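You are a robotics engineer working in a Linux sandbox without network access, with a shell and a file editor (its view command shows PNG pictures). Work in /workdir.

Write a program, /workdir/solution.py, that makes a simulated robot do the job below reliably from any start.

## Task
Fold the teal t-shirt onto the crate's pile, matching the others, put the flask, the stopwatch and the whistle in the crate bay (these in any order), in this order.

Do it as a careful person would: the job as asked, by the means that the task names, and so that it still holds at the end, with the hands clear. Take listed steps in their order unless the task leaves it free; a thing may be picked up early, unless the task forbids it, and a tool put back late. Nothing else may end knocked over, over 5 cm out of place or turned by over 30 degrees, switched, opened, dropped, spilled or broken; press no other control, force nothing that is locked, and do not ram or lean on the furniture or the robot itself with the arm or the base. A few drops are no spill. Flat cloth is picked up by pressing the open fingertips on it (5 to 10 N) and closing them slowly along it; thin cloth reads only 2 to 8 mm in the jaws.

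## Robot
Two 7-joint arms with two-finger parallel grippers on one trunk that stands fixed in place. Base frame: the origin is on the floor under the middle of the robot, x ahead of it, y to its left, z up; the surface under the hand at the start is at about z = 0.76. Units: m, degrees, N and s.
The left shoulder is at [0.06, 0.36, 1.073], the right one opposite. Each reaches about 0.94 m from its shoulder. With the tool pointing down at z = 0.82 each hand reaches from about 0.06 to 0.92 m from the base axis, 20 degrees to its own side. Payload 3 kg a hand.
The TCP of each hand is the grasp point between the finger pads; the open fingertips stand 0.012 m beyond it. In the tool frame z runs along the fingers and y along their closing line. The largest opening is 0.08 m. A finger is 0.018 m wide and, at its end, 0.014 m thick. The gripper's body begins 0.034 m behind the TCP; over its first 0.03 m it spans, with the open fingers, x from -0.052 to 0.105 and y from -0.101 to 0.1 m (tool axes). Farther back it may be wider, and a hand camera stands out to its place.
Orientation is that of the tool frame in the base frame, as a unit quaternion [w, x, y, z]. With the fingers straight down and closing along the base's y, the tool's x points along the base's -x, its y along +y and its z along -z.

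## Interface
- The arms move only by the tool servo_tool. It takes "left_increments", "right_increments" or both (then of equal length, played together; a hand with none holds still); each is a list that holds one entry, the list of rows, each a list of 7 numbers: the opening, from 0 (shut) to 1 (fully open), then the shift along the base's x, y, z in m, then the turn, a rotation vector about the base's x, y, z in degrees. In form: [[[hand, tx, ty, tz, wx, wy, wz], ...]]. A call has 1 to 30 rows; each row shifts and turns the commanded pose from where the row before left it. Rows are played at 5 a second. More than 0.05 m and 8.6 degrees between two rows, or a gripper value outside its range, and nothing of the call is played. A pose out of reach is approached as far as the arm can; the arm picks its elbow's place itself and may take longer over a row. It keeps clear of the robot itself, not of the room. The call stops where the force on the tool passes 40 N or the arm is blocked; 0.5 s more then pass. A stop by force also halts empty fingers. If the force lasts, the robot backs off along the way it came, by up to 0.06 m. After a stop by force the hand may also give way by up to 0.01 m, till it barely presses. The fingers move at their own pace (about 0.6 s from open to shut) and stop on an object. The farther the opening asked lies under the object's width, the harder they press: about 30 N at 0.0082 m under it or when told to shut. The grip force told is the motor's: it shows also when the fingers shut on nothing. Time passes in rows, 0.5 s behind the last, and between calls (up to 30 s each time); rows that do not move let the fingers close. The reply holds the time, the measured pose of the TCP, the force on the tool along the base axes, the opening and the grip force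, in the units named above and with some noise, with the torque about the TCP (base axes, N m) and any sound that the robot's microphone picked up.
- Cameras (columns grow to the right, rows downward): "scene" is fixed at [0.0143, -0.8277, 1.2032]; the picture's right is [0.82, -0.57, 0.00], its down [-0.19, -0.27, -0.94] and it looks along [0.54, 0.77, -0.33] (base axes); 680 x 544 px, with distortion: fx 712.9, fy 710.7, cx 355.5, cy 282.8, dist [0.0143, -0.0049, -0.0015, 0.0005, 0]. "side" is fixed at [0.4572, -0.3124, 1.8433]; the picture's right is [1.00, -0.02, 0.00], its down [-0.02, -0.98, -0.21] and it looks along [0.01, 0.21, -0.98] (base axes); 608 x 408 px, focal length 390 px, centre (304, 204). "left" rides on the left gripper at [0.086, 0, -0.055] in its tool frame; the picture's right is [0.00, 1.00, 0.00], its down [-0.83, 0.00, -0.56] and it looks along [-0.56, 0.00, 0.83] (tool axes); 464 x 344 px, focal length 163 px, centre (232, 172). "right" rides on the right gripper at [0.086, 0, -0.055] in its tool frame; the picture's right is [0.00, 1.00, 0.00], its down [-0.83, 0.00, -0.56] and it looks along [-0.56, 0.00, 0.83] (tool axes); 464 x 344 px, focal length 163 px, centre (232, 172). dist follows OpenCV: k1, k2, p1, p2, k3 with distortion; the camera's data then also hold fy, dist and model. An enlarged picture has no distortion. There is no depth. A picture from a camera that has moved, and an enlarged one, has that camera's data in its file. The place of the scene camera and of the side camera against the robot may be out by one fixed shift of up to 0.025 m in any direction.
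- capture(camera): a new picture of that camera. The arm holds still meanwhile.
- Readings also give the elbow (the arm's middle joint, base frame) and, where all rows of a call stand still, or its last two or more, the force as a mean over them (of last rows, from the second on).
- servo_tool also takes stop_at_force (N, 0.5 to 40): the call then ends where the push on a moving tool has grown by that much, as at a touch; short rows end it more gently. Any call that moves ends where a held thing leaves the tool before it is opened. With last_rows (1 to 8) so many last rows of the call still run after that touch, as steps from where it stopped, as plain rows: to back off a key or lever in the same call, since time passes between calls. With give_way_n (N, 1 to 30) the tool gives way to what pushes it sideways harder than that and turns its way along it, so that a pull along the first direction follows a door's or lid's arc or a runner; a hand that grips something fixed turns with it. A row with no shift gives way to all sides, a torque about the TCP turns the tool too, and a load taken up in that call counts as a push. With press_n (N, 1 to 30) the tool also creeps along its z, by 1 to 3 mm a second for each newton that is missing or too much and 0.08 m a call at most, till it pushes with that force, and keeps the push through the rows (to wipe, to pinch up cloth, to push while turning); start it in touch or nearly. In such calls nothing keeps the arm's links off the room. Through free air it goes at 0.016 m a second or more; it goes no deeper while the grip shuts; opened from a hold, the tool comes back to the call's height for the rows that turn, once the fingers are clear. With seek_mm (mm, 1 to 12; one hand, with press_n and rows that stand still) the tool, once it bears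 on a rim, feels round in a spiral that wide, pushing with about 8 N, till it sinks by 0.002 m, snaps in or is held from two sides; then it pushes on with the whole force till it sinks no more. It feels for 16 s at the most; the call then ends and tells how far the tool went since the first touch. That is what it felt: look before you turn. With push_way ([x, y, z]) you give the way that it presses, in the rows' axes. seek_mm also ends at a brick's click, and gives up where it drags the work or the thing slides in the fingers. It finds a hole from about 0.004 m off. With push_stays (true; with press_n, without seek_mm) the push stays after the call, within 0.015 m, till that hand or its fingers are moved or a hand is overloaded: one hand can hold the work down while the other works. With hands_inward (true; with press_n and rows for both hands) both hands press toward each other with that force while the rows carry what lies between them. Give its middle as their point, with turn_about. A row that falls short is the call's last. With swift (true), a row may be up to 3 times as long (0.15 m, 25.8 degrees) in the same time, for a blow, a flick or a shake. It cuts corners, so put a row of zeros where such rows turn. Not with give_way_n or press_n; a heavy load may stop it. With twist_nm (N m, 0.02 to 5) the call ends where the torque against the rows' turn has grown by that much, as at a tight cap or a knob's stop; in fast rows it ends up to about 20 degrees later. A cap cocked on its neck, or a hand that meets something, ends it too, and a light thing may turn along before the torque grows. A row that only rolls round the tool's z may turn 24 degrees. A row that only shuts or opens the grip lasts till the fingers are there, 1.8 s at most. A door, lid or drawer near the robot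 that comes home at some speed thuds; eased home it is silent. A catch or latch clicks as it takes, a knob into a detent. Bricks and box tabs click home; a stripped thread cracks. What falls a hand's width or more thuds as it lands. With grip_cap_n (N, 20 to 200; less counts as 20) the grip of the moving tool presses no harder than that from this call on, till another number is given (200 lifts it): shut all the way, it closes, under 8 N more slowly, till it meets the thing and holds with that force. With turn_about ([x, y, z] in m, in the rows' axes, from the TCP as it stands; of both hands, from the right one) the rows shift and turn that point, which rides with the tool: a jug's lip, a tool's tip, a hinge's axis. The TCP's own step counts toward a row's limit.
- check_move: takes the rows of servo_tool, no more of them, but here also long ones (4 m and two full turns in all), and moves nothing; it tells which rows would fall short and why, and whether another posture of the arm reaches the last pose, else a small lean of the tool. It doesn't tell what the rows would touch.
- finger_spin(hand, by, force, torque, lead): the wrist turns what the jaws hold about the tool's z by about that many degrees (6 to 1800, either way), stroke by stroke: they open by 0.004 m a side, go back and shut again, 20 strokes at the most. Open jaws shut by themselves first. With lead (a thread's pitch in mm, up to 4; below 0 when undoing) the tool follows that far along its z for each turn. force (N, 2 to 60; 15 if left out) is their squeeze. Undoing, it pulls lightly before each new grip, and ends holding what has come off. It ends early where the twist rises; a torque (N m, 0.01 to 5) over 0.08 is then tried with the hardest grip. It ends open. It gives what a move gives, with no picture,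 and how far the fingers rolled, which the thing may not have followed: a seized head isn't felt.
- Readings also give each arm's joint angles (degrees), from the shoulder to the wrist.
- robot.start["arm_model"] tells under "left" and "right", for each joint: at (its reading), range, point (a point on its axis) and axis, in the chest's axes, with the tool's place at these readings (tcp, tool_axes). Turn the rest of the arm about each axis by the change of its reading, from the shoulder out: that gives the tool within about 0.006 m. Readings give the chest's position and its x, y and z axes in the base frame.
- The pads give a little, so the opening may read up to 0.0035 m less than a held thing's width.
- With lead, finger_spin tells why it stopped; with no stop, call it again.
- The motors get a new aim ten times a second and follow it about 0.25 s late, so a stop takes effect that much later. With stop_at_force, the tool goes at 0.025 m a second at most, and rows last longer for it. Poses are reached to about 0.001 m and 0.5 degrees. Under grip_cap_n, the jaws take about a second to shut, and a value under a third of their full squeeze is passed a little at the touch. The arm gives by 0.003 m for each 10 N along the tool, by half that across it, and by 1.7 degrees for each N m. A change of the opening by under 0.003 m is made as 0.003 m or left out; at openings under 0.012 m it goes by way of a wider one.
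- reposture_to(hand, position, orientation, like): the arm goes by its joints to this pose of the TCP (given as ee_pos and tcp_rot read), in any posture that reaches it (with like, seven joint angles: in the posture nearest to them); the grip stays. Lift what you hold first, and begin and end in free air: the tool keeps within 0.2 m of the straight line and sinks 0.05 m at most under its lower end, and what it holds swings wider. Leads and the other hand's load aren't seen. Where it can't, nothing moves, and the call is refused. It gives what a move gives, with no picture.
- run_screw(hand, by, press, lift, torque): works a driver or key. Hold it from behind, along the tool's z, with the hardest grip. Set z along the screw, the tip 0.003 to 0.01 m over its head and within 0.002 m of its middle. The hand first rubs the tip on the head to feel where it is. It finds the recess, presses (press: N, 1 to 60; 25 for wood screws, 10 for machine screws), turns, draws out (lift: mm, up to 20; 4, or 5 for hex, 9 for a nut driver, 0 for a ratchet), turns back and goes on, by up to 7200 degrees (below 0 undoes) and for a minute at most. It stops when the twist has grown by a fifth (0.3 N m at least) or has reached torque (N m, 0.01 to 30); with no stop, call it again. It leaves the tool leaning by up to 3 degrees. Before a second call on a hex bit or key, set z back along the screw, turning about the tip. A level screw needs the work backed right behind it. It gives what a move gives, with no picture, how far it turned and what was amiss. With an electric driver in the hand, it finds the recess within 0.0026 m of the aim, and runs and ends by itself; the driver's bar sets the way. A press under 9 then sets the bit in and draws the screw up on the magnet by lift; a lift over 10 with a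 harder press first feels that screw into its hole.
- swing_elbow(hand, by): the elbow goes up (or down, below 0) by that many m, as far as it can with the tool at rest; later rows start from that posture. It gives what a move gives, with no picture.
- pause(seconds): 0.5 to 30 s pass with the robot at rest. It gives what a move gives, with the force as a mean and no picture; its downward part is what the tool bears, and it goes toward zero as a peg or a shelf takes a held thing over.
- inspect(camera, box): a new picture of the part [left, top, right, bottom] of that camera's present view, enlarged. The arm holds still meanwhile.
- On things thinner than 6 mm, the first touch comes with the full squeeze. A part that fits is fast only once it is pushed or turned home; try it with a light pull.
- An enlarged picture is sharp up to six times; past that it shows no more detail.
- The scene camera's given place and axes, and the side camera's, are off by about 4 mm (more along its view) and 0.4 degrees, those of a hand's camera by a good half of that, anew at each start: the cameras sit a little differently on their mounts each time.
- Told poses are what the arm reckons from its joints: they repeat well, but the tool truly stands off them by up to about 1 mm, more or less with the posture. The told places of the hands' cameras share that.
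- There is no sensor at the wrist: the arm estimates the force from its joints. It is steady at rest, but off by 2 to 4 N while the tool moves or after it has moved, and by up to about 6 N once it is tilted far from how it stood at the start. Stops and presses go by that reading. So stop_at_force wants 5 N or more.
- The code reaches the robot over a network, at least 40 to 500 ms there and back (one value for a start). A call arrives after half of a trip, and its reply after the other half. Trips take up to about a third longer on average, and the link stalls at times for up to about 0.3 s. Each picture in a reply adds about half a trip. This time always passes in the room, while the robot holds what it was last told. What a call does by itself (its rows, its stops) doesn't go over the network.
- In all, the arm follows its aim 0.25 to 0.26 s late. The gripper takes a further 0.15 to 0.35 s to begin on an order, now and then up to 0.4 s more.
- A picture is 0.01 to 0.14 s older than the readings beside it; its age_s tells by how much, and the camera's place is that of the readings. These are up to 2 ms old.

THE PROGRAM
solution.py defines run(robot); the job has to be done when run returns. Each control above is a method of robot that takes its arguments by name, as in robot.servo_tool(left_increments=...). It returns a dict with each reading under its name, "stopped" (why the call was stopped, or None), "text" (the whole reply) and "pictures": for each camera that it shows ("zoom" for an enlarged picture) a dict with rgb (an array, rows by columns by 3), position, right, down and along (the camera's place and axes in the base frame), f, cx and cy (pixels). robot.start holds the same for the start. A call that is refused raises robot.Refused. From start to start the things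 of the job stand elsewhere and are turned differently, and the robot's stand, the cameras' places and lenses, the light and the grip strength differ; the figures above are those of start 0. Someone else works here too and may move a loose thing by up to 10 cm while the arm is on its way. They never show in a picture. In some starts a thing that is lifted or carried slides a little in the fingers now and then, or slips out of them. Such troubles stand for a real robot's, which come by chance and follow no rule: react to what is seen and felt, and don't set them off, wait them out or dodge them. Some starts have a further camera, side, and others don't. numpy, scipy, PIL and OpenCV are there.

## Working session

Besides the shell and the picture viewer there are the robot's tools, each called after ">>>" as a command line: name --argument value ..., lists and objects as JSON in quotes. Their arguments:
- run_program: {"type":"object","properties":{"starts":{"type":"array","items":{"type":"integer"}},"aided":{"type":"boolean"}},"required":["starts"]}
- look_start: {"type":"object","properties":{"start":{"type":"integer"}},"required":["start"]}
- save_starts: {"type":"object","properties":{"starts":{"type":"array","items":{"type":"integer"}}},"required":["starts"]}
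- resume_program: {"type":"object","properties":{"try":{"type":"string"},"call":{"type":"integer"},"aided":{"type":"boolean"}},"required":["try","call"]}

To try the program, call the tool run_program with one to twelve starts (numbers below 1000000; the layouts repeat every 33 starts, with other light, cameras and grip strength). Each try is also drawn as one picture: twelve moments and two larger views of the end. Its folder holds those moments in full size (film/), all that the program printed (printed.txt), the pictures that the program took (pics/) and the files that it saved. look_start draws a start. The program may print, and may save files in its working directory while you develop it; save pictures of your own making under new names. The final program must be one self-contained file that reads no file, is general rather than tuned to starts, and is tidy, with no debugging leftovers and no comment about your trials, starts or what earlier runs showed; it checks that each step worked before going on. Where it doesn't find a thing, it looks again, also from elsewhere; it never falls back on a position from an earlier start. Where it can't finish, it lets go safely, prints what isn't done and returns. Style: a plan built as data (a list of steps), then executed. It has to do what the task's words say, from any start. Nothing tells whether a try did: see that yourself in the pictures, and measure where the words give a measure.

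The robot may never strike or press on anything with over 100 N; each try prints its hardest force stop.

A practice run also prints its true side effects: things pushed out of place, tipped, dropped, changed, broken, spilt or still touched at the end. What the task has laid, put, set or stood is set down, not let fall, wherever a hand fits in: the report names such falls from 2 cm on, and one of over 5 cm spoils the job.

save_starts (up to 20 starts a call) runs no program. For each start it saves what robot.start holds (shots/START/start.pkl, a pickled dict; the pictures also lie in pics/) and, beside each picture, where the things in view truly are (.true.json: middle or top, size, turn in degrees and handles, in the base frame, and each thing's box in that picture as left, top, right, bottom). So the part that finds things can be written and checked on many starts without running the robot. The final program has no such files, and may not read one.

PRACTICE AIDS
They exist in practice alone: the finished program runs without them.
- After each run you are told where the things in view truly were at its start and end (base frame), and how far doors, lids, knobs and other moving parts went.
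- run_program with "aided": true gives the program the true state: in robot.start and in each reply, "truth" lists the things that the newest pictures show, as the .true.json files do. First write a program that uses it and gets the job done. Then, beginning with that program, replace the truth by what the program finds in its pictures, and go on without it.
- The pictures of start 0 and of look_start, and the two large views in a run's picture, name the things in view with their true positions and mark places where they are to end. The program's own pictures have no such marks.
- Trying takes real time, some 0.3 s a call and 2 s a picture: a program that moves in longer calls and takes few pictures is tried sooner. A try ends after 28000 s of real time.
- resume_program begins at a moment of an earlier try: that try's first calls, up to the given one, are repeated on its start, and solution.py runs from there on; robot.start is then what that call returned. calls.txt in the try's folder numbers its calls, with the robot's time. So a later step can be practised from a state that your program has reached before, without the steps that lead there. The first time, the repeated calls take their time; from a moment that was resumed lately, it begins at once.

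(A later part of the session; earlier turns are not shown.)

```bash
cd /workdir && cat src/a_motion.py src/g_pile.py
```

```text
from collections import namedtuple

import cv2
import numpy as np
from scipy import ndimage
from scipy.spatial.transform import Rotation

HANDS = ('left', 'right')
SIDE = {'left': 1, 'right': -1}
SHOULDER = {'left': np.array([0.06, 0.36, 1.073]), 'right': np.array([0.06, -0.36, 1.073])}
YAW_RANGE = {'left': (-200.0, 110.0), 'right': (-110.0, 200.0)}
ARM_FOLDED, ARM_SPAN = 0.24, 0.712
TABLE, BAY_FLOOR, BAY_RIM, LOW_RIM, PILE_TOP = 0.76, 0.768, 0.815, 0.79, 0.809
BOARD, FLASK_HEIGHT, PILE_AHEAD = 0.769, 0.134, 0.196
PILE_SIZE = np.array([0.244, 0.215])
DOWN = np.diag([-1.0, 1.0, -1.0])
ROW_SHIFT, ROW_TURN = 0.048, 8.0
BODY = np.array([[x, y, -0.036] for x in (-0.036, 0.036) for y in (-0.1, -0.05, 0.0, 0.05, 0.1)]
                + [[x, y, -0.036] for x in (0.07, 0.088, 0.105) for y in (-0.022, 0.0, 0.022)] + [[-0.052, 0.0, -0.04]])


class Trouble(Exception):
    """A step cannot be finished."""


def tool(p):
    """Tool axes of a pose [x, y, z, yaw, lean x, lean y, opening]; the fingers point towards the lean."""
    lean, turn = (cv2.Rodrigues(np.radians(v))[0] for v in ([p[5], -p[4], 0.0], [0.0, 0.0, p[3]]))
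    return lean @ turn @ DOWN


def pose(xy, z, yaw, lean=(0.0, 0.0), grip=0.0):
    return np.array([xy[0], xy[1], z, yaw, lean[0], lean[1], grip], float)


def raised(p, by):
    return p + [0, 0, by, 0, 0, 0, 0]


def unit(v):
    v = np.asarray(v, float)
    return v / max(np.linalg.norm(v), 1e-9)


def heading(v):
    return np.degrees(np.arctan2(v[1], v[0]))


def direction(angle):
    return np.array([np.cos(np.radians(angle)), np.sin(np.radians(angle))])


def wrap(angle, period=360.0):
    return (angle + period / 2) % period - period / 2


def other(hand):
    return HANDS[1 - HANDS.index(hand)]


def stretch(hand, p):
    """Distance from the shoulder to the wrist at pose p."""
    along = tool(p)[:, 2]
    out = p[:3] - 0.2069 * along - SHOULDER[hand]
    return np.linalg.norm(out - 0.088 * unit(out - (out @ along) * along))


def slack(hand, p):
    """By how many metres the wrist stays inside the arm's span at pose p."""
    return ARM_SPAN - stretch(hand, p)


def ease(hand, p):
    """Like slack, but also small where the arm has to fold up tightly."""
    return min(slack(hand, p), stretch(hand, p) - ARM_FOLDED)


def body(p):
    """Points on the outside of the gripper's body and camera."""
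    return p[:3] + BODY @ tool(p).T


def bearing(hand, xy):
    return heading(np.asarray(xy[:2]) - SHOULDER[hand][:2])


def wrist_allows(hand, xy, yaw):
    low, high = YAW_RANGE[hand]
    return low <= yaw - bearing(hand, xy) <= high


def reach(hand, xy, z, yaw, grip=0.0, level=False, floor=TABLE, lean=(0.0, 0.0)):
    """The pose at this place that leans least from the given lean; level keeps the closing line level."""
    best, most_room = pose(xy, z, yaw, lean, grip), -np.inf
    cramped = stretch(hand, best) < ARM_FOLDED
    out, along = direction(bearing(hand, xy)) * (-1 if cramped else 1), direction(yaw)
    along = along if along @ out >= 0 or (cramped and level) else -along
    for angle in range(0, 25 if cramped else 67, 2):
        for way in [along] if level else [out, unit(out + along), along]:
            p = pose(xy, z, yaw, np.add(lean, angle * way), grip)
            room = ease(hand, p)
            if room > most_room and (angle == 0 or body(p)[:, 2].min() > floor + 0.007):
                best, most_room = p, room
                if room >= 0:
                    return p
    return best


class Arms:
    """Moves both arms through waypoints of the form [x, y, z, yaw, lean x, lean y, opening]."""

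    def __init__(self, robot):
        self.robot = robot
        self.reading = robot.start
        self.aim = {h: pose(self.place(h), self.place(h)[2], 0.0, grip=1.0) for h in HANDS}

    def place(self, hand):
        return np.array(self.reading[hand + '_ee_pos'], float)

    def axes(self, hand):
        w, x, y, z = self.reading[hand + '_tcp_rot']
        return Rotation.from_quat([x, y, z, w]).as_matrix()

    def width(self, hand):
        return self.reading[hand + '_width']

    def at(self, hand, **change):
        """The hand's present aim, with some of its entries changed."""
        p = self.aim[hand].copy()
        for name, value in change.items():
            p[('x', 'y', 'z', 'yaw', 'lean_x', 'lean_y', 'grip').index(name)] = value
        return p

    def send(self, rows, **options):
        lists = {h + '_increments': [[[float(v) for v in row] for row in r]] for h, r in rows.items()}
        self.reading = self.robot.servo_tool(**lists, **options)
        return self.reading['stopped']

    def follow(self, legs, **options):
        """Each leg is a dict of goal poses by hand, with 'step' (m a row) and 'rows' (at least) if wanted."""
        hands = [h for h in HANDS if any(h in leg for leg in legs)]
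        scale = 3.0 if options.get('swift') else 1.0
        track = {h: [self.aim[h]] for h in hands}
        for leg in legs:
            moves = {h: np.asarray(leg.get(h, track[h][-1]), float) - track[h][-1] for h in hands}
            step = min(leg.get('step', 1.0), ROW_SHIFT * scale)
            count = max(max(np.linalg.norm(m[:3]) / step, np.hypot(abs(m[3]) + 0.3 * np.hypot(m[4], m[5]), np.hypot(m[4], m[5])) / ROW_TURN / scale) for m in moves.values())
            count = max(int(np.ceil(count - 1e-6)), leg.get('rows', 1))
            for h in hands:
                first = track[h][-1]
                track[h] += [first + moves[h] * (i + 1) / count for i in range(count)]
        total = len(track[hands[0]]) - 1
        for begin in range(1, total + 1, 27):
            part = {h: track[h][begin:begin + 27] for h in hands}
            rows = {h: self.rows_through(h, part[h], scale) for h in hands}
            longest = max(len(r) for r in rows.values())
            rows = {h: [[r[0][0], 0, 0, 0, 0, 0, 0]] * (longest - len(r)) + r for h, r in rows.items()}
            stopped = self.send(rows, **options)
            for h in hands:
                self.aim[h] = part[h][-1].copy()
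                if stopped or np.linalg.norm(self.place(h) - self.aim[h][:3]) > 0.02:
                    self.settle_aim(h, part[h])
                    stopped = stopped or 'short of the goal'
            if stopped:
                return stopped
        return None

    def settle_aim(self, hand, poses):
        """After a move that ended early, take the aim from where the hand really is."""
        now, axes = self.place(hand), self.axes(hand)
        near = min(poses, key=lambda p: np.linalg.norm(p[:3] - now) + 0.1 * np.linalg.norm(tool(p) - axes))
        lean = np.degrees(np.arccos(np.clip(-axes[2, 2], -1, 1))) * unit(axes[:2, 2])
        upright = DOWN @ tool(pose(now, 0.0, 0.0, lean)).T @ axes
        yaw = heading(upright[:2, 1]) - 90.0
        self.aim[hand] = pose(now, now[2], near[3] + wrap(yaw - near[3]), lean, near[6])

    def rows_through(self, hand, poses, scale):
        place, axes, rows = self.place(hand), self.axes(hand), []
        for p in poses:
            goal = tool(p)
            shift, turn = p[:3] - place, Rotation.from_matrix(goal @ axes.T).as_rotvec(degrees=True)
            over = max(np.linalg.norm(shift) / 0.0497, np.linalg.norm(turn) / 8.55) / scale
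            parts = max(int(np.ceil(over)), 1)
            rows += [[np.clip(p[6], 0, 1), *(shift / parts), *(turn / parts)]] * parts
            place, axes = p[:3], goal
        return rows

    def pinch(self, hands, push=7):
        """Presses the open fingertips on the cloth and closes them slowly along it."""
        steps = [1, 1, 1, 1, 1, 0.8, 0.6, 0.4, 0.2, 0, 0]
        self.send({h: [[self.aim[h][6] * s, 0, 0, 0, 0, 0, 0] for s in steps] for h in hands}, press_n=push, push_way=[0, 0, -1])
        for h in hands:
            self.aim[h][:3], self.aim[h][6] = self.place(h), 0.0


class Job(Shirt):
    """Lays the folded shirt on the pile, drawing the crate within reach for that."""

    home = None

    def crate_shift(self):
        """The least shift of the crate that brings the far edge of its pile within reach of both hands."""
        x, y = self.edge.local(self.bay.origin)

        def lack(dy):
            return x + PILE_AHEAD + 0.12 - self.farthest(lambda far: self.pair(far, y + dy, 1.05, 0.085, 12, 0.82), high=0.7)
        for dy in np.arange(0, -0.185, -0.02):
            if lack(dy) <= 0:
                return np.array([0.0, dy])
        if lack(-0.18) < 0.03:
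            return np.array([-0.015, -0.18])
        dy = next((dy for dy in (-0.32, -0.34, -0.36, -0.38) if lack(dy) < x - 0.02), -0.4)
        return np.array([-np.clip(lack(dy) + 0.005, 0.0, x - 0.015), dy])

    def piece_shift(self, bay):
        """The least shift of the folded shirt that leaves room for the crate at this place, and for the left hand."""
        shirt, (x, wall) = self.shirt, self.edge.local(bay.world(0.0, -0.14))
        corner = np.array([shirt.near + 0.008, shirt.sides(shirt.near + 0.03, 0.015)[0] - 0.022])
        shifts = [np.array([min(near - shirt.near, 0.0), min(wall - gap - corner[1], wall - 0.012 - shirt.left, 0.0)])
                  for near in (shirt.near, x - 0.008, max(x - 0.105, 0.022)) for gap in (0.037, 0.057, 0.082, 0.107, 0.132)]

        def cost(shift):
            beyond = self.clutter - shift - [shirt.far, shirt.right]
            met = ((beyond[:, 0] < 0) & (beyond[:, 1] > 0) & (self.clutter[:, 1] < shirt.right)).sum()
            return self.left_grip(corner + shift, bay)[0] + 40 * np.linalg.norm(shift) - 200 * shift[1] + 10 * shift.any() + met
        return min(shifts, key=cost)

    def push_piece(self, shift):
        """Slides the folded shirt under the open fingertips."""
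        middle = self.shirt.middle
        x, y = middle + 0.07 * unit(shift)
        self.travel({'right': self.hold('right', x, y, 0.86, grip=1.0)})
        self.go({'right': self.hold('right', x, y, 0.787, grip=1.0, level=True), 'step': 0.03})
        count = int(np.clip(np.linalg.norm(shift) / 0.014, 6, 24))
        step = (self.edge.world(*shift) - self.edge.origin) / count
        self.send({'right': [[1, 0, 0, 0, 0, 0, 0]] * 4 + [[1, *step, 0, 0, 0, 0]] * count}, press_n=5.5)
        self.aim['right'][:3] = self.place('right')
        self.go({'right': self.at('right', z=0.88)})
        self.see(*(middle + shift), 0.778)

    def slide_crate(self, *stops):
        """Takes the bay's left wall and leads the crate through these frames."""
        def on_wall(frame, z, grip):
            return reach('left', frame.world(-0.015, 0.137), z, frame.yaw - 180, grip, True, lean=10 * frame.x)
        self.travel({'left': on_wall(self.bay, 1.0, 0.4)}, clear=1.0)
        if not self.go({'left': on_wall(self.bay, 0.803, 0.4), 'step': 0.03}):
            self.go({'left': self.at('left', grip=0.0), 'rows': 3})
            if self.width('left') > 0.002:
                self.go(*({'left': on_wall(frame, 0.803, 0.0), 'step': 0.018} for frame in stops))
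                self.bay = Frame(self.place('left'), self.aim['left'][3] + 180).moved(0.015, -0.137)
        self.go({'left': self.at('left', grip=0.4), 'rows': 4}, {'left': self.at('left', grip=0.4, z=1.0)})
        self.find_bay()

    def make_room(self, bay):
        for _ in range(2):
            shift = self.piece_shift(bay)
            if np.linalg.norm(shift) > 0.009:
                self.push_piece(shift + 0.004 * unit(shift))

    def draw_crate(self):
        dx, dy = self.crate_shift()
        self.make_room(self.bay.moved(dx, dy))
        if dy:
            self.home = self.home or self.bay
            self.slide_crate(self.bay.moved(0, dy), self.bay.moved(dx, dy))
            self.see(*self.shirt.middle, 0.778)
            self.make_room(self.bay)

    def return_crate(self):
        """Slides the crate home, leaving no less room in front of it than there was."""
        if not self.home:
            return
        corners = np.array([[-0.056, -0.056, 0.344], [-0.14, 0.14, 0.0]])
        for attempt in range(4):
            off = self.home.local(self.bay.world(*corners)) - corners.T
            if np.linalg.norm(off, axis=1).max() < 0.035 and off[:2, 0].min() > -0.006 * (1 + attempt):
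                return
            if attempt < 3:
                goal = self.home.moved(0.012, 0.0, 2.0)
                self.slide_crate(goal.moved(0, goal.local(self.bay.origin)[1]), goal)
        raise Trouble('the crate is not back in its place')

    def lay_on_pile(self):
        """Lifts the folded shirt by its fold, and lays it from the pile's far edge to its near edge."""
        left, right = self.shirt.sides(self.shirt.near + 0.03, 0.015)
        half, y = max(0.08, (left - right) / 2 - 0.022), (left + right) / 2
        x = self.take_pair(lambda y: self.shirt.ends(y)[0] + 0.008, y, half, opening=0.62, z=0.785, push=9)
        pile = Frame(self.edge.local(self.bay.world(PILE_AHEAD, 0.004)), wrap(self.bay.yaw - self.edge.yaw))

        def over(ahead, z, step=0.03):
            return self.pair(*pile.world(ahead, 0.0), z, half, 12, 0.82, pile.yaw, step=step)
        far = self.farthest(lambda ahead: over(ahead, 1.055), -0.1, 0.14)
        self.carry(*(self.pair(x + ahead, y, z, half, 12, 0.82, step=0.03) for ahead, z in ((0.02, 0.86), (0.08, 0.97), (0.1, 1.08))),
                   over(far, 1.08), over(far, 1.05, 0.02), over(far - 0.015, 1.015, 0.015), over(-0.045, 0.89, 0.025), over(-0.1, 0.838, 0.02))
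        self.let_go(HANDS)

    def check_pile(self):
        """Looks that the pile's outline is still that of one folded shirt."""
        pile = self.bay.moved(PILE_AHEAD, 0.004)
        view = self.look(pile.origin, z=1.15)
        for patch in view.patches(view.teal(), PILE_TOP + 0.017, pile.origin, 0.25)[:1]:
            edges = np.percentile(pile.local(patch), [0.5, 99.5], axis=0)
            if (abs(abs(edges) - PILE_SIZE / 2) < 0.025).all():
                return
        raise Trouble('the shirt does not match the pile')


Step = namedtuple('Step', 'name text action needs')

PLAN = [
    Step('survey', 'find the crate', Job.survey, None),
    Step('spread', 'spread the shirt front down', Job.spread, 'survey'),
    Step('sides', 'fold in its sides', Job.fold_sides, 'spread'),
    Step('half', 'fold it in half', Job.fold_in_half, 'sides'),
    Step('draw', 'draw the crate within reach', Job.draw_crate, 'half'),
    Step('pile', 'lay the shirt on the pile', Job.lay_on_pile, 'draw'),
    Step('match', 'see that it matches the pile', Job.check_pile, 'pile'),
    Step('home', 'put the crate back', Job.return_crate, 'survey'),
    Step('flask', 'put the flask in the bay', lambda job: job.stow('flask'), 'survey'),
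    Step('stopwatch', 'put the stopwatch in the bay', lambda job: job.stow('stopwatch'), 'survey'),
    Step('whistle', 'put the whistle in the bay', lambda job: job.stow('whistle'), 'survey'),
]


def run(robot):
    job, done = Job(robot), {None}
    for step in PLAN:
        try:
            if step.needs not in done:
                raise Trouble('an earlier step failed')
            step.action(job)
            done.add(step.name)
        except (Trouble, robot.Refused) as trouble:
            print('Not done: %s (%s).' % (step.text, trouble))
            job.free_hands()
```

```bash
cd /workdir && ls tries | tail -8; cat dev/strip.py; grep -n -i "force\|stop" tries/025_start60/printed.txt | head; grep -n -i "stop" tries/025_start60/calls.txt | head -20; ls tries/025_start60
```

```text
import glob,pickle,sys
exec(''.join(open(f).read() for f in sorted(glob.glob('src/[a-g]_*.py'))))
w=open('dev/wrap.py').read(); exec(w[w.index('def ortho'):w.index('def _wrap')])
rows=[]; tags=sys.argv[1].split(',')
for s in sys.argv[2:]:
    ims=[]
    for f in sorted(glob.glob(f'runs/{s}/*.pkl')):
        if not any(k in f.split('/')[-1] for k in tags): continue
        d=pickle.load(open(f,'rb')); e=Frame(*d['edge']); c=e.local(d['xy'])
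        im=ortho(d['pic'],e.world(0.26,c[1]),0.3,0.0016,0.77,e.yaw).copy(); im=np.clip(im*(125/np.median(im)),0,255).astype('u1')
        cv2.putText(im,s[9:]+' '+f.split('/')[-1][:-4],(4,16),0,.55,(0,0,255),2); ims.append(im)
    rows.append(ims)
n=max(map(len,rows)); cv2.imwrite('tmp/a.png',np.vstack([np.hstack(r+[r[0]*0]*(n-len(r))) for r in rows]))ls: cannot access 'tries': No such file or directory
grep: tries/025_start60/printed.txt: No such file or directory
grep: tries/025_start60/calls.txt: No such file or directory
ls: cannot access 'tries/025_start60': No such file or directory
```

```bash
cd /workdir && ls runs/025_start60 | tr '\n' ' '; echo; grep -n -i "stop\b\|STOP\|force" runs/025_start60/log.txt | head -20; python3 dev/strip.py front_down,fold_sides,tuck,hitch,fold_in_half 025_start60 025_start63 025_start56
```

```text
01_survey.pkl 02_take_sleeves.pkl 03_take_sleeves.pkl 04_spread_front_up.pkl 05_spread_front_down.pkl 06_fold_sides.pkl 07_fold_sides.pkl 08_tuck.pkl 09_fold_in_half.pkl 10_check_pile.pkl 11_find_bay.pkl 12_search.pkl 13_find_bay.pkl 14_search.pkl 15_find_bay.pkl 16_search.pkl 17_find_bay.pkl 18_search.pkl 19_find_bay.pkl 20_search.pkl 21_find_bay.pkl 22_search.pkl 23_search.pkl 24_search.pkl calls.txt film film.png log.txt pics printed.txt solution.py v01_survey.png v02_take_sleeves.png v03_take_sleeves.png v04_spread_front_up.png v05_spread_front_down.png v06_fold_sides.png v07_fold_sides.png v08_tuck.png v09_fold_in_half.png v10_check_pile.png v11_find_bay.png v12_search.png v13_find_bay.png v14_search.png v15_find_bay.png v16_search.png v17_find_bay.png v18_search.png v19_find_bay.png v20_search.png v21_find_bay.png v22_search.png v23_search.png v24_search.png 
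74: 1132 162.0     5 stopped in row 5 (right hand): the force on the tool passed its limit at 40 N (the readings are from after the stop); the commanded pose is now the measured one r [0.398, -0.176, 0.781] w0.0405 f[0.4, 0.1, 0.0] j3 4
75: 1132 162.0 STOPPED stopped in row 5 (right hand): the force on the tool passed its limit at 40 N (the readings are from after the stop); the commanded pose is now the measured one {'left': [], 'right': [0.416, 0.404]} ['stops so far: 1, the hardest at 40 N', 'stopped in row 5 (right hand): the force on the tool passed its limit at 40 N (the readings are from after the stop); the commanded pose is now the measured one']
156: 2988 321.9     20 stopped in row 17 (left hand): the force on the tool changed by as much as was asked; the commanded pose now lies on the row's line, as far along as the tool got l [0.382, 0.108, 0.877] w0.0473 f[-1.5, 0.0, -3.6] j3 16
166: 3011 329.8 > stow stopwatch
170: 3016 333.5 > search stopwatch 0
172: 3022 335.5 spot stopwatch ([0.256, 0.002], 12)
173: 3022 335.5 > pick stopwatch left [0.256, 0.002] 11.985
175: 3031 339.5 spot stopwatch ([0.257, 0.004], 7)
177: 3038 344.1     7 stopped in row 5 (left hand): the force on the tool changed by as much as was asked; the commanded pose now lies on the row's line, as far along as the tool got l [0.258, 0.003, 0.781] w0.0721 f[-2.1, -0.5, -0.8] j3 6
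183: 3052 348.9 > set_down stopwatch left [0.258, 0.003, 0.783, 37.165, 0.0, 0.0, 0.0]
186: 3074 357.2     21 stopped in row 17 (left hand): the force on the tool changed by as much as was asked; the commanded pose now lies on the row's line, as far along as the tool got l [0.382, -0.026, 0.782] w0.0505 f[-1.5, -0.9, -0.1] j3 0
192: 3087 362.8 > search stopwatch 0
194: 3093 364.8 spot stopwatch ([0.38, -0.027], -34)
206: 3123 377.5     8 stopped in row 6 (left hand): the force on the tool changed by as much as was asked; the commanded pose now lies on the row's line, as far along as the tool got l [0.26, -0.098, 0.781] w0.0375 f[-1.8, 1.5, 0.4] j3 5
215: 3163 391.8     21 stopped in row 18 (left hand): the force on the tool changed by as much as was asked; the commanded pose now lies on the row's line, as far along as the tool got l [0.383, -0.082, 0.782] w0.0200 f[-3.2, 1.9, -1.6] j3 -1
```

View /workdir/tmp/a.png

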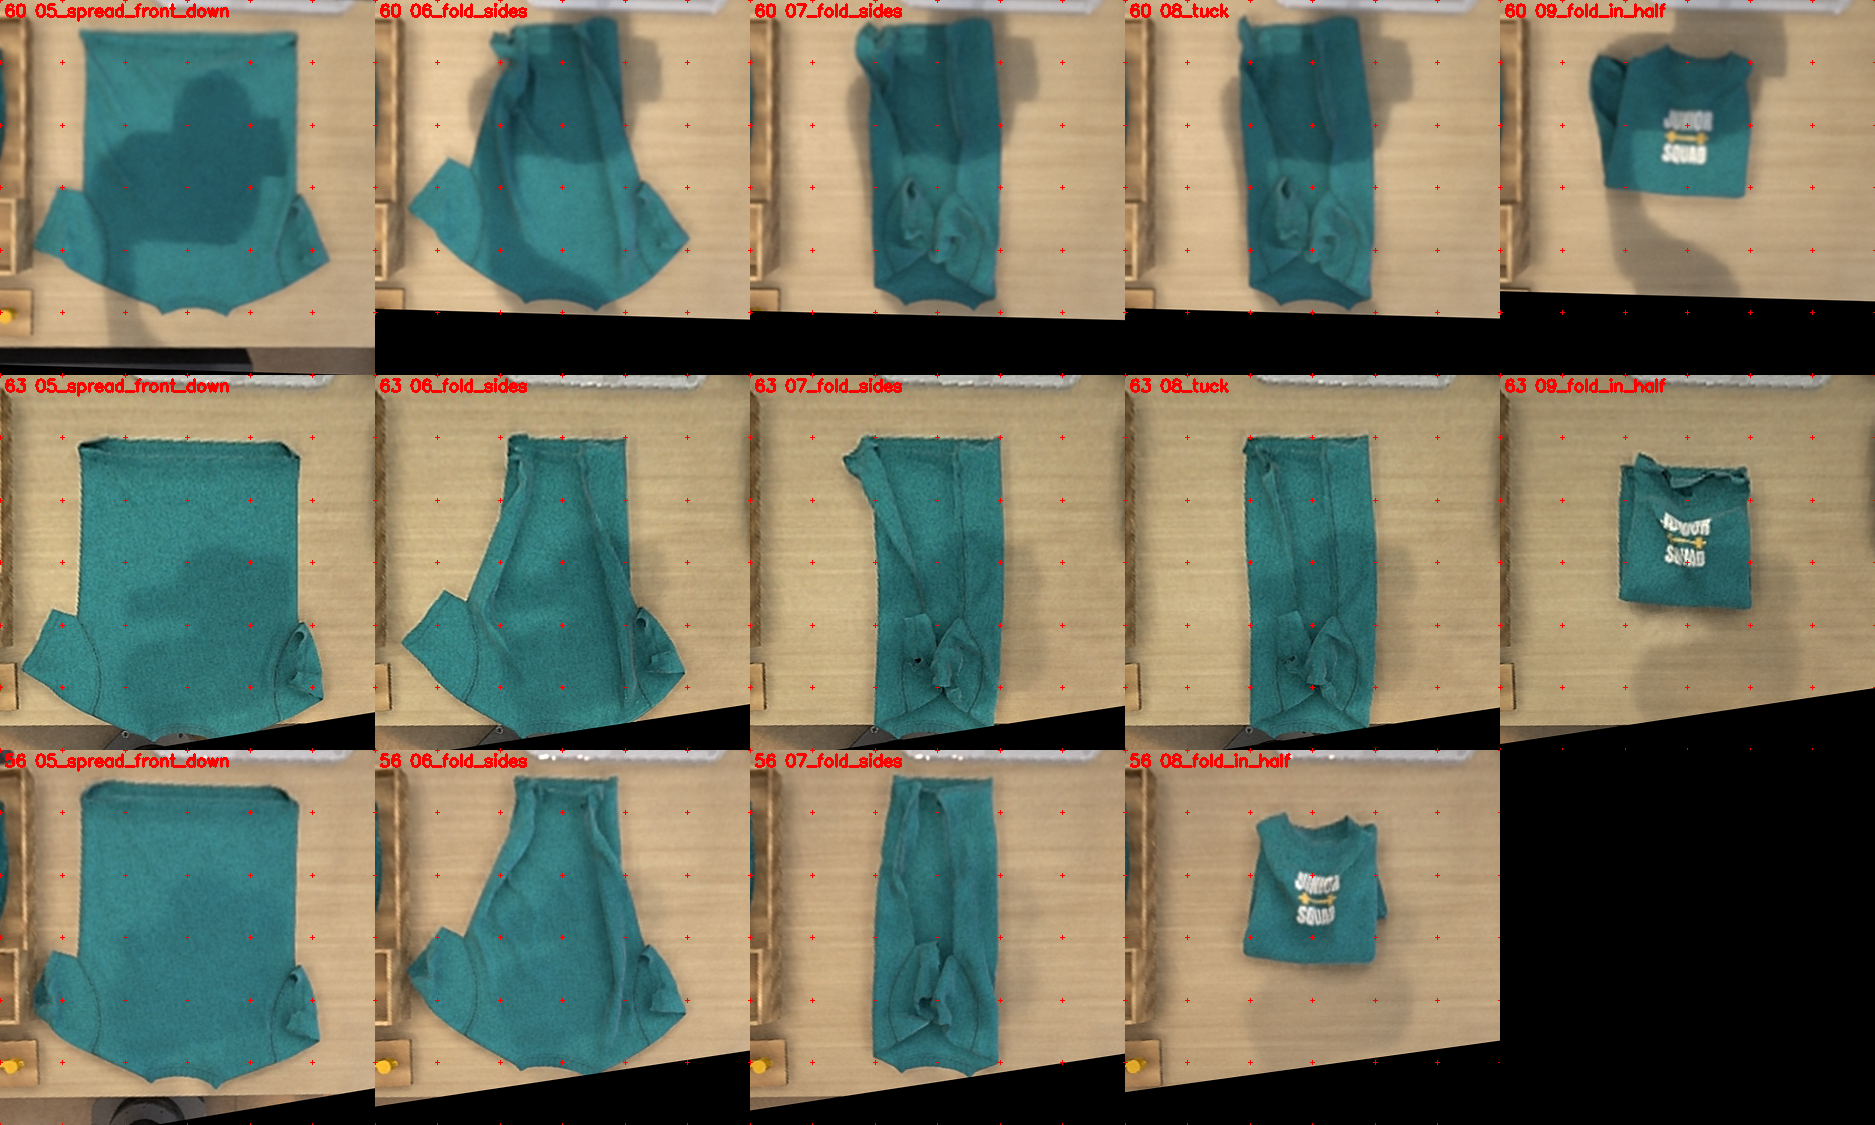

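```bash
cd /workdir && sed -n 50,105p runs/025_start60/log.txt | cut -c1-260
```

```text
  904 121.3     20  l [0.406, 0.479, 1.15] w0.0319 f[0.0, -0.3, -1.8] j3 -20 r [0.503, -0.383, 1.199] w0.0799 f[0.7, -0.1, 0.6] j3 12
  908 121.3 untwist left [6.0, -37.8, -20.1, 140.0, -12.4, 76.3, -7.5] -> [-20.8, -35.2, 1.3, 140.4, 1.0, 74.7, -20.2] dur 2.4 None
  909 121.3 SEEN x [0.066, 0.506] y [-0.16, -0.6] sides [[-264, -546], [-156, -596], [-226, -562], [-228, -562], [-228, -562]] flask [0.059, 0.089] print 0 
  909 121.3 = spread_front_down True
  909 121.3 > fold_sides
  909 121.3 > fold_over (np.float64(0.47300000000000064), np.float64(-0.2389999999999995)) (np.float64(0.47300000000000064), np.float64(-0.32999063060952377))
  913 127.4     11  r [0.669, -0.231, 0.96] w0.0397 f[-0.7, -0.8, 0.8] j3 19
  915 127.4 untwist right [-5.8, 20.7, 19.1, 108.9, -8.1, 51.9, -47.9] -> [10.9, 19.7, 1.0, 109.1, 0.3, 51.4, -53.4] dur 1.5 None
  921 130.6     5  r [0.67, -0.231, 0.781] w0.0397 f[0.1, 1.0, 0.2] j3 1
  951 134.2     11  r [0.671, -0.232, 0.776] w0.0030 f[1.7, -0.5, 8.0] j3 1
  951 134.2 PINCH right w0.0030 z0.7758 lean[0. 0.] yaw65
  968 136.1     5  r [0.667, -0.321, 0.785] w0.0030 f[0.5, 1.0, 2.7] j3 1
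  998 138.8     6  r [0.669, -0.323, 0.854] w0.0316 f[0.2, -0.9, 0.2] j3 2
  998 138.8 > fold_over (np.float64(0.47300000000000064), np.float64(-0.5509999999999998)) (np.float64(0.47300000000000064), np.float64(-0.43399063060952336))
 1007 142.4     13  r [0.668, -0.544, 0.96] w0.0386 f[0.6, 0.6, -0.7] j3 -12
 1011 144.2     5  r [0.669, -0.542, 0.78] w0.0386 f[0.5, 0.6, -0.3] j3 -10
 1062 148.9     11  r [0.67, -0.543, 0.774] w0.0032 f[0.8, 0.6, 7.7] j3 -10
 1062 148.9 PINCH right w0.0032 z0.7741 lean[0. 0.] yaw0
 1093 151.6     6  r [0.668, -0.426, 0.784] w0.0032 f[1.0, -1.1, -0.4] j3 -9
 1115 154.5     6  r [0.669, -0.426, 0.857] w0.0316 f[0.1, -0.3, -0.5] j3 -10
 1119 156.8     8  r [0.594, -0.389, 1.2] w0.0797 f[0.8, -0.3, -0.3] j3 -11
 1120 156.8 SEEN x [0.076, 0.526] y [-0.161, -0.583] sides [[-284, -531], [-171, -579], [-204, -509], [-279, -489], [-283, -482]] flask [0.059, 0.089] print 0 
 1120 156.8 > fold_over (np.float64(0.20100000000000023), np.float64(-0.18440498625714202)) (np.float64(0.18300000000000025), np.float64(-0.38722828054285735))
 1125 159.9     9  r [0.398, -0.176, 0.96] w0.0405 f[-0.2, 0.1, -0.3] j3 6
 1132 162.0     5 stopped in row 5 (right hand): the force on the tool passed its limit at 40 N (the readings are from after the stop); the commanded pose is now the measured one r [0.398, -0.176, 0.781] w0.0405 f[0.4, 0.1, 0.0] j3 4
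 1132 162.0 STOPPED stopped in row 5 (right hand): the force on the tool passed its limit at 40 N (the readings are from after the stop); the commanded pose is now the measured one {'left': [], 'right': [0.416, 0.404]} ['stops so far: 1, the hardest at 40 N', 
 1168 166.1     11  r [0.398, -0.176, 0.78] w0.0022 f[-0.7, -3.2, 8.0] j3 5
 1168 166.1 PINCH right w0.0022 z0.7800 lean[-0.  0.] yaw-0
 1200 168.9     10  r [0.378, -0.38, 0.785] w0.0022 f[0.3, 1.4, -0.1] j3 -5
 1226 171.0     6  r [0.379, -0.38, 0.857] w0.0324 f[-0.3, 0.1, 0.3] j3 -5
 1226 171.0 > fold_over (np.float64(0.20100000000000023), np.float64(-0.5683869862571423)) (np.float64(0.18300000000000025), np.float64(-0.40324628054285694))
 1239 173.4     8  r [0.397, -0.56, 0.96] w0.0383 f[0.5, 0.7, 1.1] j3 -21
 1242 173.4 untwist right [-10.3, -17.9, -21.4, 155.1, -9.5, 42.2, -24.0] -> [-29.5, -16.8, -1.2, 155.2, -0.5, 41.6, -30.5] dur 1.6 None
 1249 176.7     5  r [0.397, -0.56, 0.78] w0.0383 f[0.4, 0.6, 0.8] j3 -1
 1340 182.2     11  r [0.398, -0.56, 0.776] w0.0043 f[0.5, 0.6, 8.8] j3 -0
 1340 182.2 PINCH right w0.0043 z0.7761 lean[0. 0.] yaw0
 1382 184.6     8  r [0.378, -0.396, 0.784] w0.0041 f[0.7, -0.9, 0.3] j3 1
 1415 187.0     6  r [0.379, -0.395, 0.856] w0.0321 f[0.1, 0.6, -0.7] j3 10
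 1436 189.9     10  r [0.595, -0.39, 1.2] w0.0799 f[0.5, 0.2, -1.0] j3 11
 1438 189.9 SEEN x [0.076, 0.526] y [-0.271, -0.493] sides [[-295, -485], [-293, -491], [-289, -493], [-287, -493], [-267, -483]] flask [0.062, 0.08] print 0 
 1438 189.9 > tuck
 1438 189.9 > fold_over (np.float64(0.48100000000000076), np.float64(-0.2763869862571421)) (np.float64(0.48100000000000076), np.float64(-0.30476121387619065))
 1441 192.7     7  r [0.677, -0.268, 0.961] w0.0397 f[0.6, -1.1, -0.7] j3 17
 1449 194.4     5  r [0.677, -0.269, 0.78] w0.0397 f[-0.2, 0.2, -0.6] j3 12
 1513 198.8     11  r [0.679, -0.269, 0.775] w0.0027 f[-0.6, -1.5, 8.7] j3 11
 1513 198.8 PINCH right w0.0027 z0.7748 lean[0. 0.] yaw0
 1534 200.3     4  r [0.675, -0.296, 0.783] w0.0027 f[-0.6, 1.1, 0.6] j3 11
 1558 202.3     6  r [0.677, -0.297, 0.857] w0.0316 f[1.4, -0.6, -1.1] j3 13
 1571 204.9     9  r [0.594, -0.389, 1.2] w0.0797 f[0.3, -0.3, 0.8] j3 12
 1575 204.9 SEEN x [0.076, 0.53] y [-0.281, -0.491] sides [[-295, -485], [-293, -491], [-289, -489], [-281, -483], [-280, -469]] flask [0.062, 0.08] print 0 
 1575 204.9 > fold_in_half
 1575 204.9 > tuck
 1582 210.0     17  l [0.298, -0.24, 0.961] w0.0448 f[-1.4, -1.1, -0.5] j3 40 r [0.284, -0.523, 0.959] w0.0435 f[1.1, 0.1, -1.1] j3 -23
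 1586 210.0 untwist left [29.9, 24.2, 39.8, 113.1, -17.2, 37.8, -11.5] -> [63.0, 19.0, 4.9, 113.5, 4.6, 36.6, -25.9] dur 1.9 None
 1588 210.0 untwist right [-20.4, -37.3, -23.2, 168.1, -5.8, 56.4, -124.7] -> [-34.2, -35.0, -7.3, 168.1, 5.5, 56.4, -133.4] dur 1.4 None
 1599 215.3     5  l [0.299, -0.3, 0.783] w0.0448 f[0.3, 1.3, -2.1] j3 4 r [0.282, -0.465, 0.782] w0.0437 f[0.5, -0.2, -0.2] j3 -17
```

```bash
cd /workdir && grep -n -A28 "> fold_sides" runs/025_start63/log.txt | cut -c1-220; grep -n -B6 -A8 STOPPED runs/025_start56/log.txt | cut -c1-260; cat dev/stats.py
```

```text
46:  741  89.4 > fold_sides
47-  741  89.4 > fold_over (np.float64(0.39400000000000057), np.float64(-0.26299999999999946)) (np.float64(0.39400000000000057), np.float64(-0.3633209166666663))
48-  746  92.6     8  l [0.399, 0.5, 1.151] w0.0322 f[1.4, -0.9, -0.3] j3 -8 r [0.844, -0.009, 0.959] w0.0400 f[0.0, -0.7, 1.3] j3 -6
49-  753  94.3     5  r [0.843, -0.008, 0.78] w0.0400 f[0.3, -0.3, 0.0] j3 -6
50-  792  98.0     11  r [0.844, -0.008, 0.777] w0.0038 f[-0.1, -1.2, 8.1] j3 -6
51-  792  98.0 PINCH right w0.0038 z0.7770 lean[23.  8.] yaw20
52-  814  99.8     6  r [0.841, -0.108, 0.782] w0.0035 f[-0.9, 1.4, 2.9] j3 -4
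53-  841 102.7     6  r [0.843, -0.108, 0.856] w0.0316 f[0.1, -0.2, 0.7] j3 -5
54-  841 102.7 > fold_over (np.float64(0.39400000000000057), np.float64(-0.5849999999999997)) (np.float64(0.39400000000000057), np.float64(-0.45732091666666597))
55-  844 105.3     9  l [0.406, 0.48, 1.15] w0.0322 f[0.4, 2.1, 0.0] j3 -6 r [0.84, -0.331, 0.96] w0.0397 f[-0.5, 0.1, 0.4] j3 -8
56-  850 106.9     5  r [0.842, -0.329, 0.781] w0.0397 f[-0.5, -1.2, 1.2] j3 -7
57-  888 110.8     11  r [0.842, -0.328, 0.775] w0.0023 f[-0.1, 1.0, 7.9] j3 -7
58-  888 110.8 PINCH right w0.0023 z0.7748 lean[0. 0.] yaw-0
59-  908 112.7     6  r [0.841, -0.203, 0.782] w0.0023 f[0.0, -0.1, 0.7] j3 -6
60-  923 114.8     6  r [0.841, -0.203, 0.856] w0.0322 f[0.0, -0.6, -0.4] j3 -6
61-  926 117.1     9  r [0.698, -0.169, 1.201] w0.0800 f[0.8, 0.2, 0.2] j3 -4
62-  928 117.1 SEEN x [-0.004, 0.458] y [-0.18, -0.608] sides [[-276, -570], [-171, -601], [-281, -529], [-320, -526], [-338, -524]] flask [0.051, 0.086] print 0 
63-  928 117.1 > fold_over (np.float64(0.1110000000000006), np.float64(-0.19505191071428468)) (np.float64(0.0930000000000006), np.float64(-0.43312521071428606))
64-  931 119.8     9  l [0.37, 0.601, 1.149] w0.0322 f[1.8, 0.2, 0.3] j3 -17 r [0.56, 0.063, 0.959] w0.0400 f[-0.9, -0.8, 1.8] j3 5
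65-  936 121.4     5  r [0.562, 0.062, 0.78] w0.0400 f[-0.8, 0.1, 1.4] j3 4
66-  979 126.0     11  r [0.563, 0.063, 0.775] w0.0026 f[-0.5, -0.9, 8.4] j3 4
67-  979 126.0 PINCH right w0.0026 z0.7747 lean[0. 0.] yaw40
68- 1004 128.5     10  r [0.54, -0.176, 0.784] w0.0026 f[-1.0, 0.5, 2.8] j3 2
69- 1122 140.3     6  r [0.541, -0.176, 0.857] w0.0325 f[-0.2, -0.3, 1.5] j3 3
70- 1122 140.3 > fold_over (np.float64(0.1110000000000006), np.float64(-0.597051910714285)) (np.float64(0.0930000000000006), np.float64(-0.43112521071428567))
71- 1128 143.4     9  l [0.406, 0.48, 1.15] w0.0322 f[0.1, 0.0, 0.0] j3 -6 r [0.558, -0.34, 0.959] w0.0386 f[-0.6, -0.7, 1.0] j3 -5
72- 1134 145.0     5  r [0.558, -0.34, 0.78] w0.0386 f[-1.0, -0.1, 1.3] j3 -3
73- 1171 148.9     11  r [0.558, -0.339, 0.777] w0.0038 f[-0.7, 1.6, 8.5] j3 -3
74- 1171 148.9 PINCH right w0.0038 z0.7771 lean[0. 0.] yaw-0
64- 1303 145.2     6  r [0.841, -0.225, 0.856] w0.0316 f[3.8, -0.5, -1.2] j3 1
65- 1306 147.6     9  r [0.694, -0.188, 1.199] w0.0800 f[4.1, 0.3, -2.2] j3 3
66- 1308 147.6 SEEN x [0.048, 0.512] y [-0.159, -0.579] sides [[-270, -523], [-157, -575], [-201, -513], [-285, -483], [-319, -477]] flask [0.05, 0.078] print 0 
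67- 1308 147.6 > fold_over (np.float64(0.1690000000000002), np.float64(-0.17425782499999892)) (np.float64(0.15100000000000022), np.float64(-0.3864706716666671))
68- 1313 150.3     9  l [0.399, 0.5, 1.15] w0.0316 f[2.2, -4.2, 1.4] j3 -8 r [0.57, 0.032, 0.96] w0.0400 f[2.6, -1.1, -1.0] j3 9
69- 1323 152.1     5 stopped in row 5 (right hand): the force on the tool passed its limit at 40 N (the readings are from after the stop); the commanded pose is now the measured one r [0.573, 0.033, 0.796] w0.0397 f[3.5, -3.7, -0.1] j3 7
70: 1323 152.1 STOPPED stopped in row 5 (right hand): the force on the tool passed its limit at 40 N (the readings are from after the stop); the commanded pose is now the measured one {'left': [], 'right': [0.156, 0.15]} ['stops so far: 1, the hardest at 40 N'
71- 1437 160.3     11  r [0.574, 0.033, 0.78] w0.0022 f[0.7, -3.7, 6.3] j3 7
72- 1437 160.3 PINCH right w0.0022 z0.7803 lean[0. 0.] yaw-1
73- 1477 162.9     10  r [0.548, -0.18, 0.783] w0.0022 f[3.6, -0.6, -0.3] j3 4
74- 1505 164.8     6  r [0.548, -0.179, 0.857] w0.0322 f[3.6, -0.7, -2.9] j3 6
75- 1505 164.8 > fold_over (np.float64(0.1690000000000002), np.float64(-0.5674658249999995)) (np.float64(0.15100000000000022), np.float64(-0.3932626716666664))
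76- 1517 167.6     8  l [0.406, 0.48, 1.15] w0.0316 f[0.0, -1.0, 0.0] j3 -6 r [0.564, -0.361, 0.96] w0.0412 f[2.9, -1.3, -0.8] j3 -3
77- 1524 169.2     5  r [0.563, -0.36, 0.78] w0.0412 f[1.4, -0.7, -1.3] j3 -2
78- 1585 173.1     11  r [0.564, -0.36, 0.777] w0.0034 f[3.3, 0.4, 6.5] j3 -1
import glob,pickle,re,sys
exec(''.join(open(f).read() for f in sorted(glob.glob('src/[a-g]_*.py'))))
def O(f,z=0.768):
    d=pickle.load(open(f,'rb')); e=Frame(*d['edge']); return find_shirt(View(d['pic']),e,Frame(*d['bay']),e.local(d['xy']),z)
for r in sorted(sum([glob.glob(f'runs/{a}_*') for a in sys.argv[1:]],[])):
    a,b,c=(sorted(glob.glob(f'{r}/*_{t}.pkl')) for t in('spread_front_down','fold_sides','fold_in_half'))
    if not(a and b and c): continue
    A,B,C=O(a[-1]),O(b[-1]),O(c[-1],.778)
    xs=np.linspace(A.far-.19,A.far-.05,8); k=np.polyfit(xs,[A.sides(x).mean() for x in xs],1); ax=lambda x:np.polyval(k,x)
    L=open(r+'/log.txt').read(); L=L[L.index('> fold_sides'):L.index('> fold_in_half')]
    yaws=[re.findall(r'PINCH (.)\w+ .*yaw(-?\d+)',p)[-1] for p in L.split('> fold_over')[1:] if 'PINCH' in p]
    x0=max(A.near,0)+.03; h=-np.diff(A.sides(x0))[0]/2
    s=lambda x:np.round((B.sides(x)-ax(x))*1000).astype(int).tolist()
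    print(r[5:].replace('_start',' ').ljust(8),'far %.3f/%.3f near %.3f half %.3f sh-ax %3.0f skew %4.1f'%(A.far,B.far,A.near,h,1000*(A.sides(x0).mean()-ax(x0)),np.degrees(k[0])),'sh',s(B.near+.035),'mid',s(B.far-.24),'hem',s(B.far-.04),' '.join(h+y for h,y in yaws),'| print %.3f %3.0f'%(C.printed.mean(0)[0]-C.near,1000*(C.printed.mean(0)[1]-(C.left+C.right)/2)) if len(C.printed) else '')
```

```bash
cd /workdir && python3 dev/stats.py 022 023 024 025 2>&1 | cut -c1-200; grep -n "LOW_RIM" src/*.py | cut -c1-200
```

```text
023 40   far 0.456/0.458 near -0.004 half 0.193 sh-ax  -7 skew -0.6 sh [86, -104] mid [90, -110] hem [98, -106] r66 r0 r40 r0 | print 0.124 -19
023 48   far 0.420/0.420 near -0.004 half 0.217 sh-ax   4 skew -1.1 sh [77, -103] mid [86, -104] hem [86, -98] r20 r-0 r20 r-0 | print 0.095  10
023 57   far 0.426/0.432 near -0.004 half 0.214 sh-ax   2 skew -0.2 sh [92, -108] mid [89, -109] hem [94, -102] l0 r0 r20 r0 | print 0.135   7
023 78   far 0.444/0.450 near -0.004 half 0.181 sh-ax  17 skew  3.6 sh [128, -74] mid [111, -91] hem [94, -114] l0 l0 l0 r0 | print 0.138 -19
024 111  far 0.446/0.450 near -0.004 half 0.210 sh-ax  21 skew  3.8 sh [112, -82] mid [100, -102] hem [81, -105] l0 l0 l0 r0 | print 0.097   0
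024 66   far 0.432/0.444 near -0.002 half 0.165 sh-ax -13 skew -1.1 sh [78, -100] mid [87, -105] hem [85, -95] r20 r0 r20 r0 | print 0.072  12
024 73   far 0.458/0.484 near 0.006 half 0.148 sh-ax -17 skew -1.8 sh [65, -117] mid [89, -113] hem [88, -96] r64 r-0 r40 r-0 | print 0.119  13
024 81   far 0.422/0.442 near -0.004 half 0.207 sh-ax  -6 skew -0.7 sh [83, -107] mid [93, -109] hem [93, -103] r20 r-0 r20 r-0 | print 0.098  17
024 86   far 0.538/0.546 near 0.058 half 0.145 sh-ax -25 skew -2.8 sh [60, -131] mid [80, -112] hem [92, -97] r-1 r-1 r39 r-1 | print 0.090  25
024 90   far 0.426/0.434 near -0.004 half 0.213 sh-ax  -1 skew  0.1 sh [90, -98] mid [97, -107] hem [89, -105] l0 r0 r20 r0 | print 0.078  11
025 43   far 0.392/0.418 near -0.004 half 0.207 sh-ax  -2 skew -0.8 sh [104, -98] mid [106, -102] hem [97, -89] r20 r0 r0 r0 | print 0.102 -11
025 44   far 0.512/0.524 near 0.062 half 0.140 sh-ax  -1 skew -0.1 sh [108, -98] mid [106, -102] hem [102, -96] r0 r0 r0 r0 | print 0.096  -2
025 47   far 0.514/0.537 near 0.068 half 0.145 sh-ax -16 skew -1.9 sh [85, -109] mid [85, -105] hem [98, -94] r0 r0 r65 r0 | print 0.094   4
025 56   far 0.504/0.512 near 0.034 half 0.151 sh-ax -20 skew -1.5 sh [93, -105] mid [96, -98] hem [77, -87] r19 r-1 r-1 r-1 | print 0.102  -0
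025 60   far 0.506/0.526 near 0.066 half 0.141 sh-ax -14 skew -0.7 sh [96, -94] mid [104, -100] hem [131, -87] r65 r0 r-0 r0 r0 | print 0.090 -24
025 63   far 0.456/0.460 near -0.004 half 0.196 sh-ax  -8 skew -0.8 sh [95, -97] mid [92, -106] hem [146, -100] r20 r-0 r40 r-0 r180 | print 0.103  -2
src/a_motion.py:13:TABLE, BAY_FLOOR, BAY_RIM, LOW_RIM, PILE_TOP = 0.76, 0.768, 0.815, 0.79, 0.809
src/b_vision.py:81:    lines = [((near, -side), (near, side), BAY_RIM), ((-near, -side), (-near, side), BAY_RIM), ((far, -side), (far, side), LOW_RIM)]
src/b_vision.py:83:        lines += [((near, y), (-near, y), BAY_RIM), ((0.08, y), (far, y), LOW_RIM)]
```

```bash
cd /workdir && ls runs/025_start60/film | head -20; python3 -c "
import cv2,glob
f=sorted(glob.glob('runs/025_start60/film/*'))
print(f)
im=cv2.imread('start0/pics/000_scene.png'); print(im.shape)
"
```

```text
00_0s.png
01_19s.png
02_59s.png
03_82s.png
04_104s.png
05_129s.png
06_166s.png
07_194s.png
08_238s.png
09_296s.png
10_367s.png
11_424s.png
['runs/025_start60/film/00_0s.png', 'runs/025_start60/film/01_19s.png', 'runs/025_start60/film/02_59s.png', 'runs/025_start60/film/03_82s.png', 'runs/025_start60/film/04_104s.png', 'runs/025_start60/film/05_129s.png', 'runs/025_start60/film/06_166s.png', 'runs/025_start60/film/07_194s.png', 'runs/025_start60/film/08_238s.png', 'runs/025_start60/film/09_296s.png', 'runs/025_start60/film/10_367s.png', 'runs/025_start60/film/11_424s.png']
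(544, 680, 3)
```

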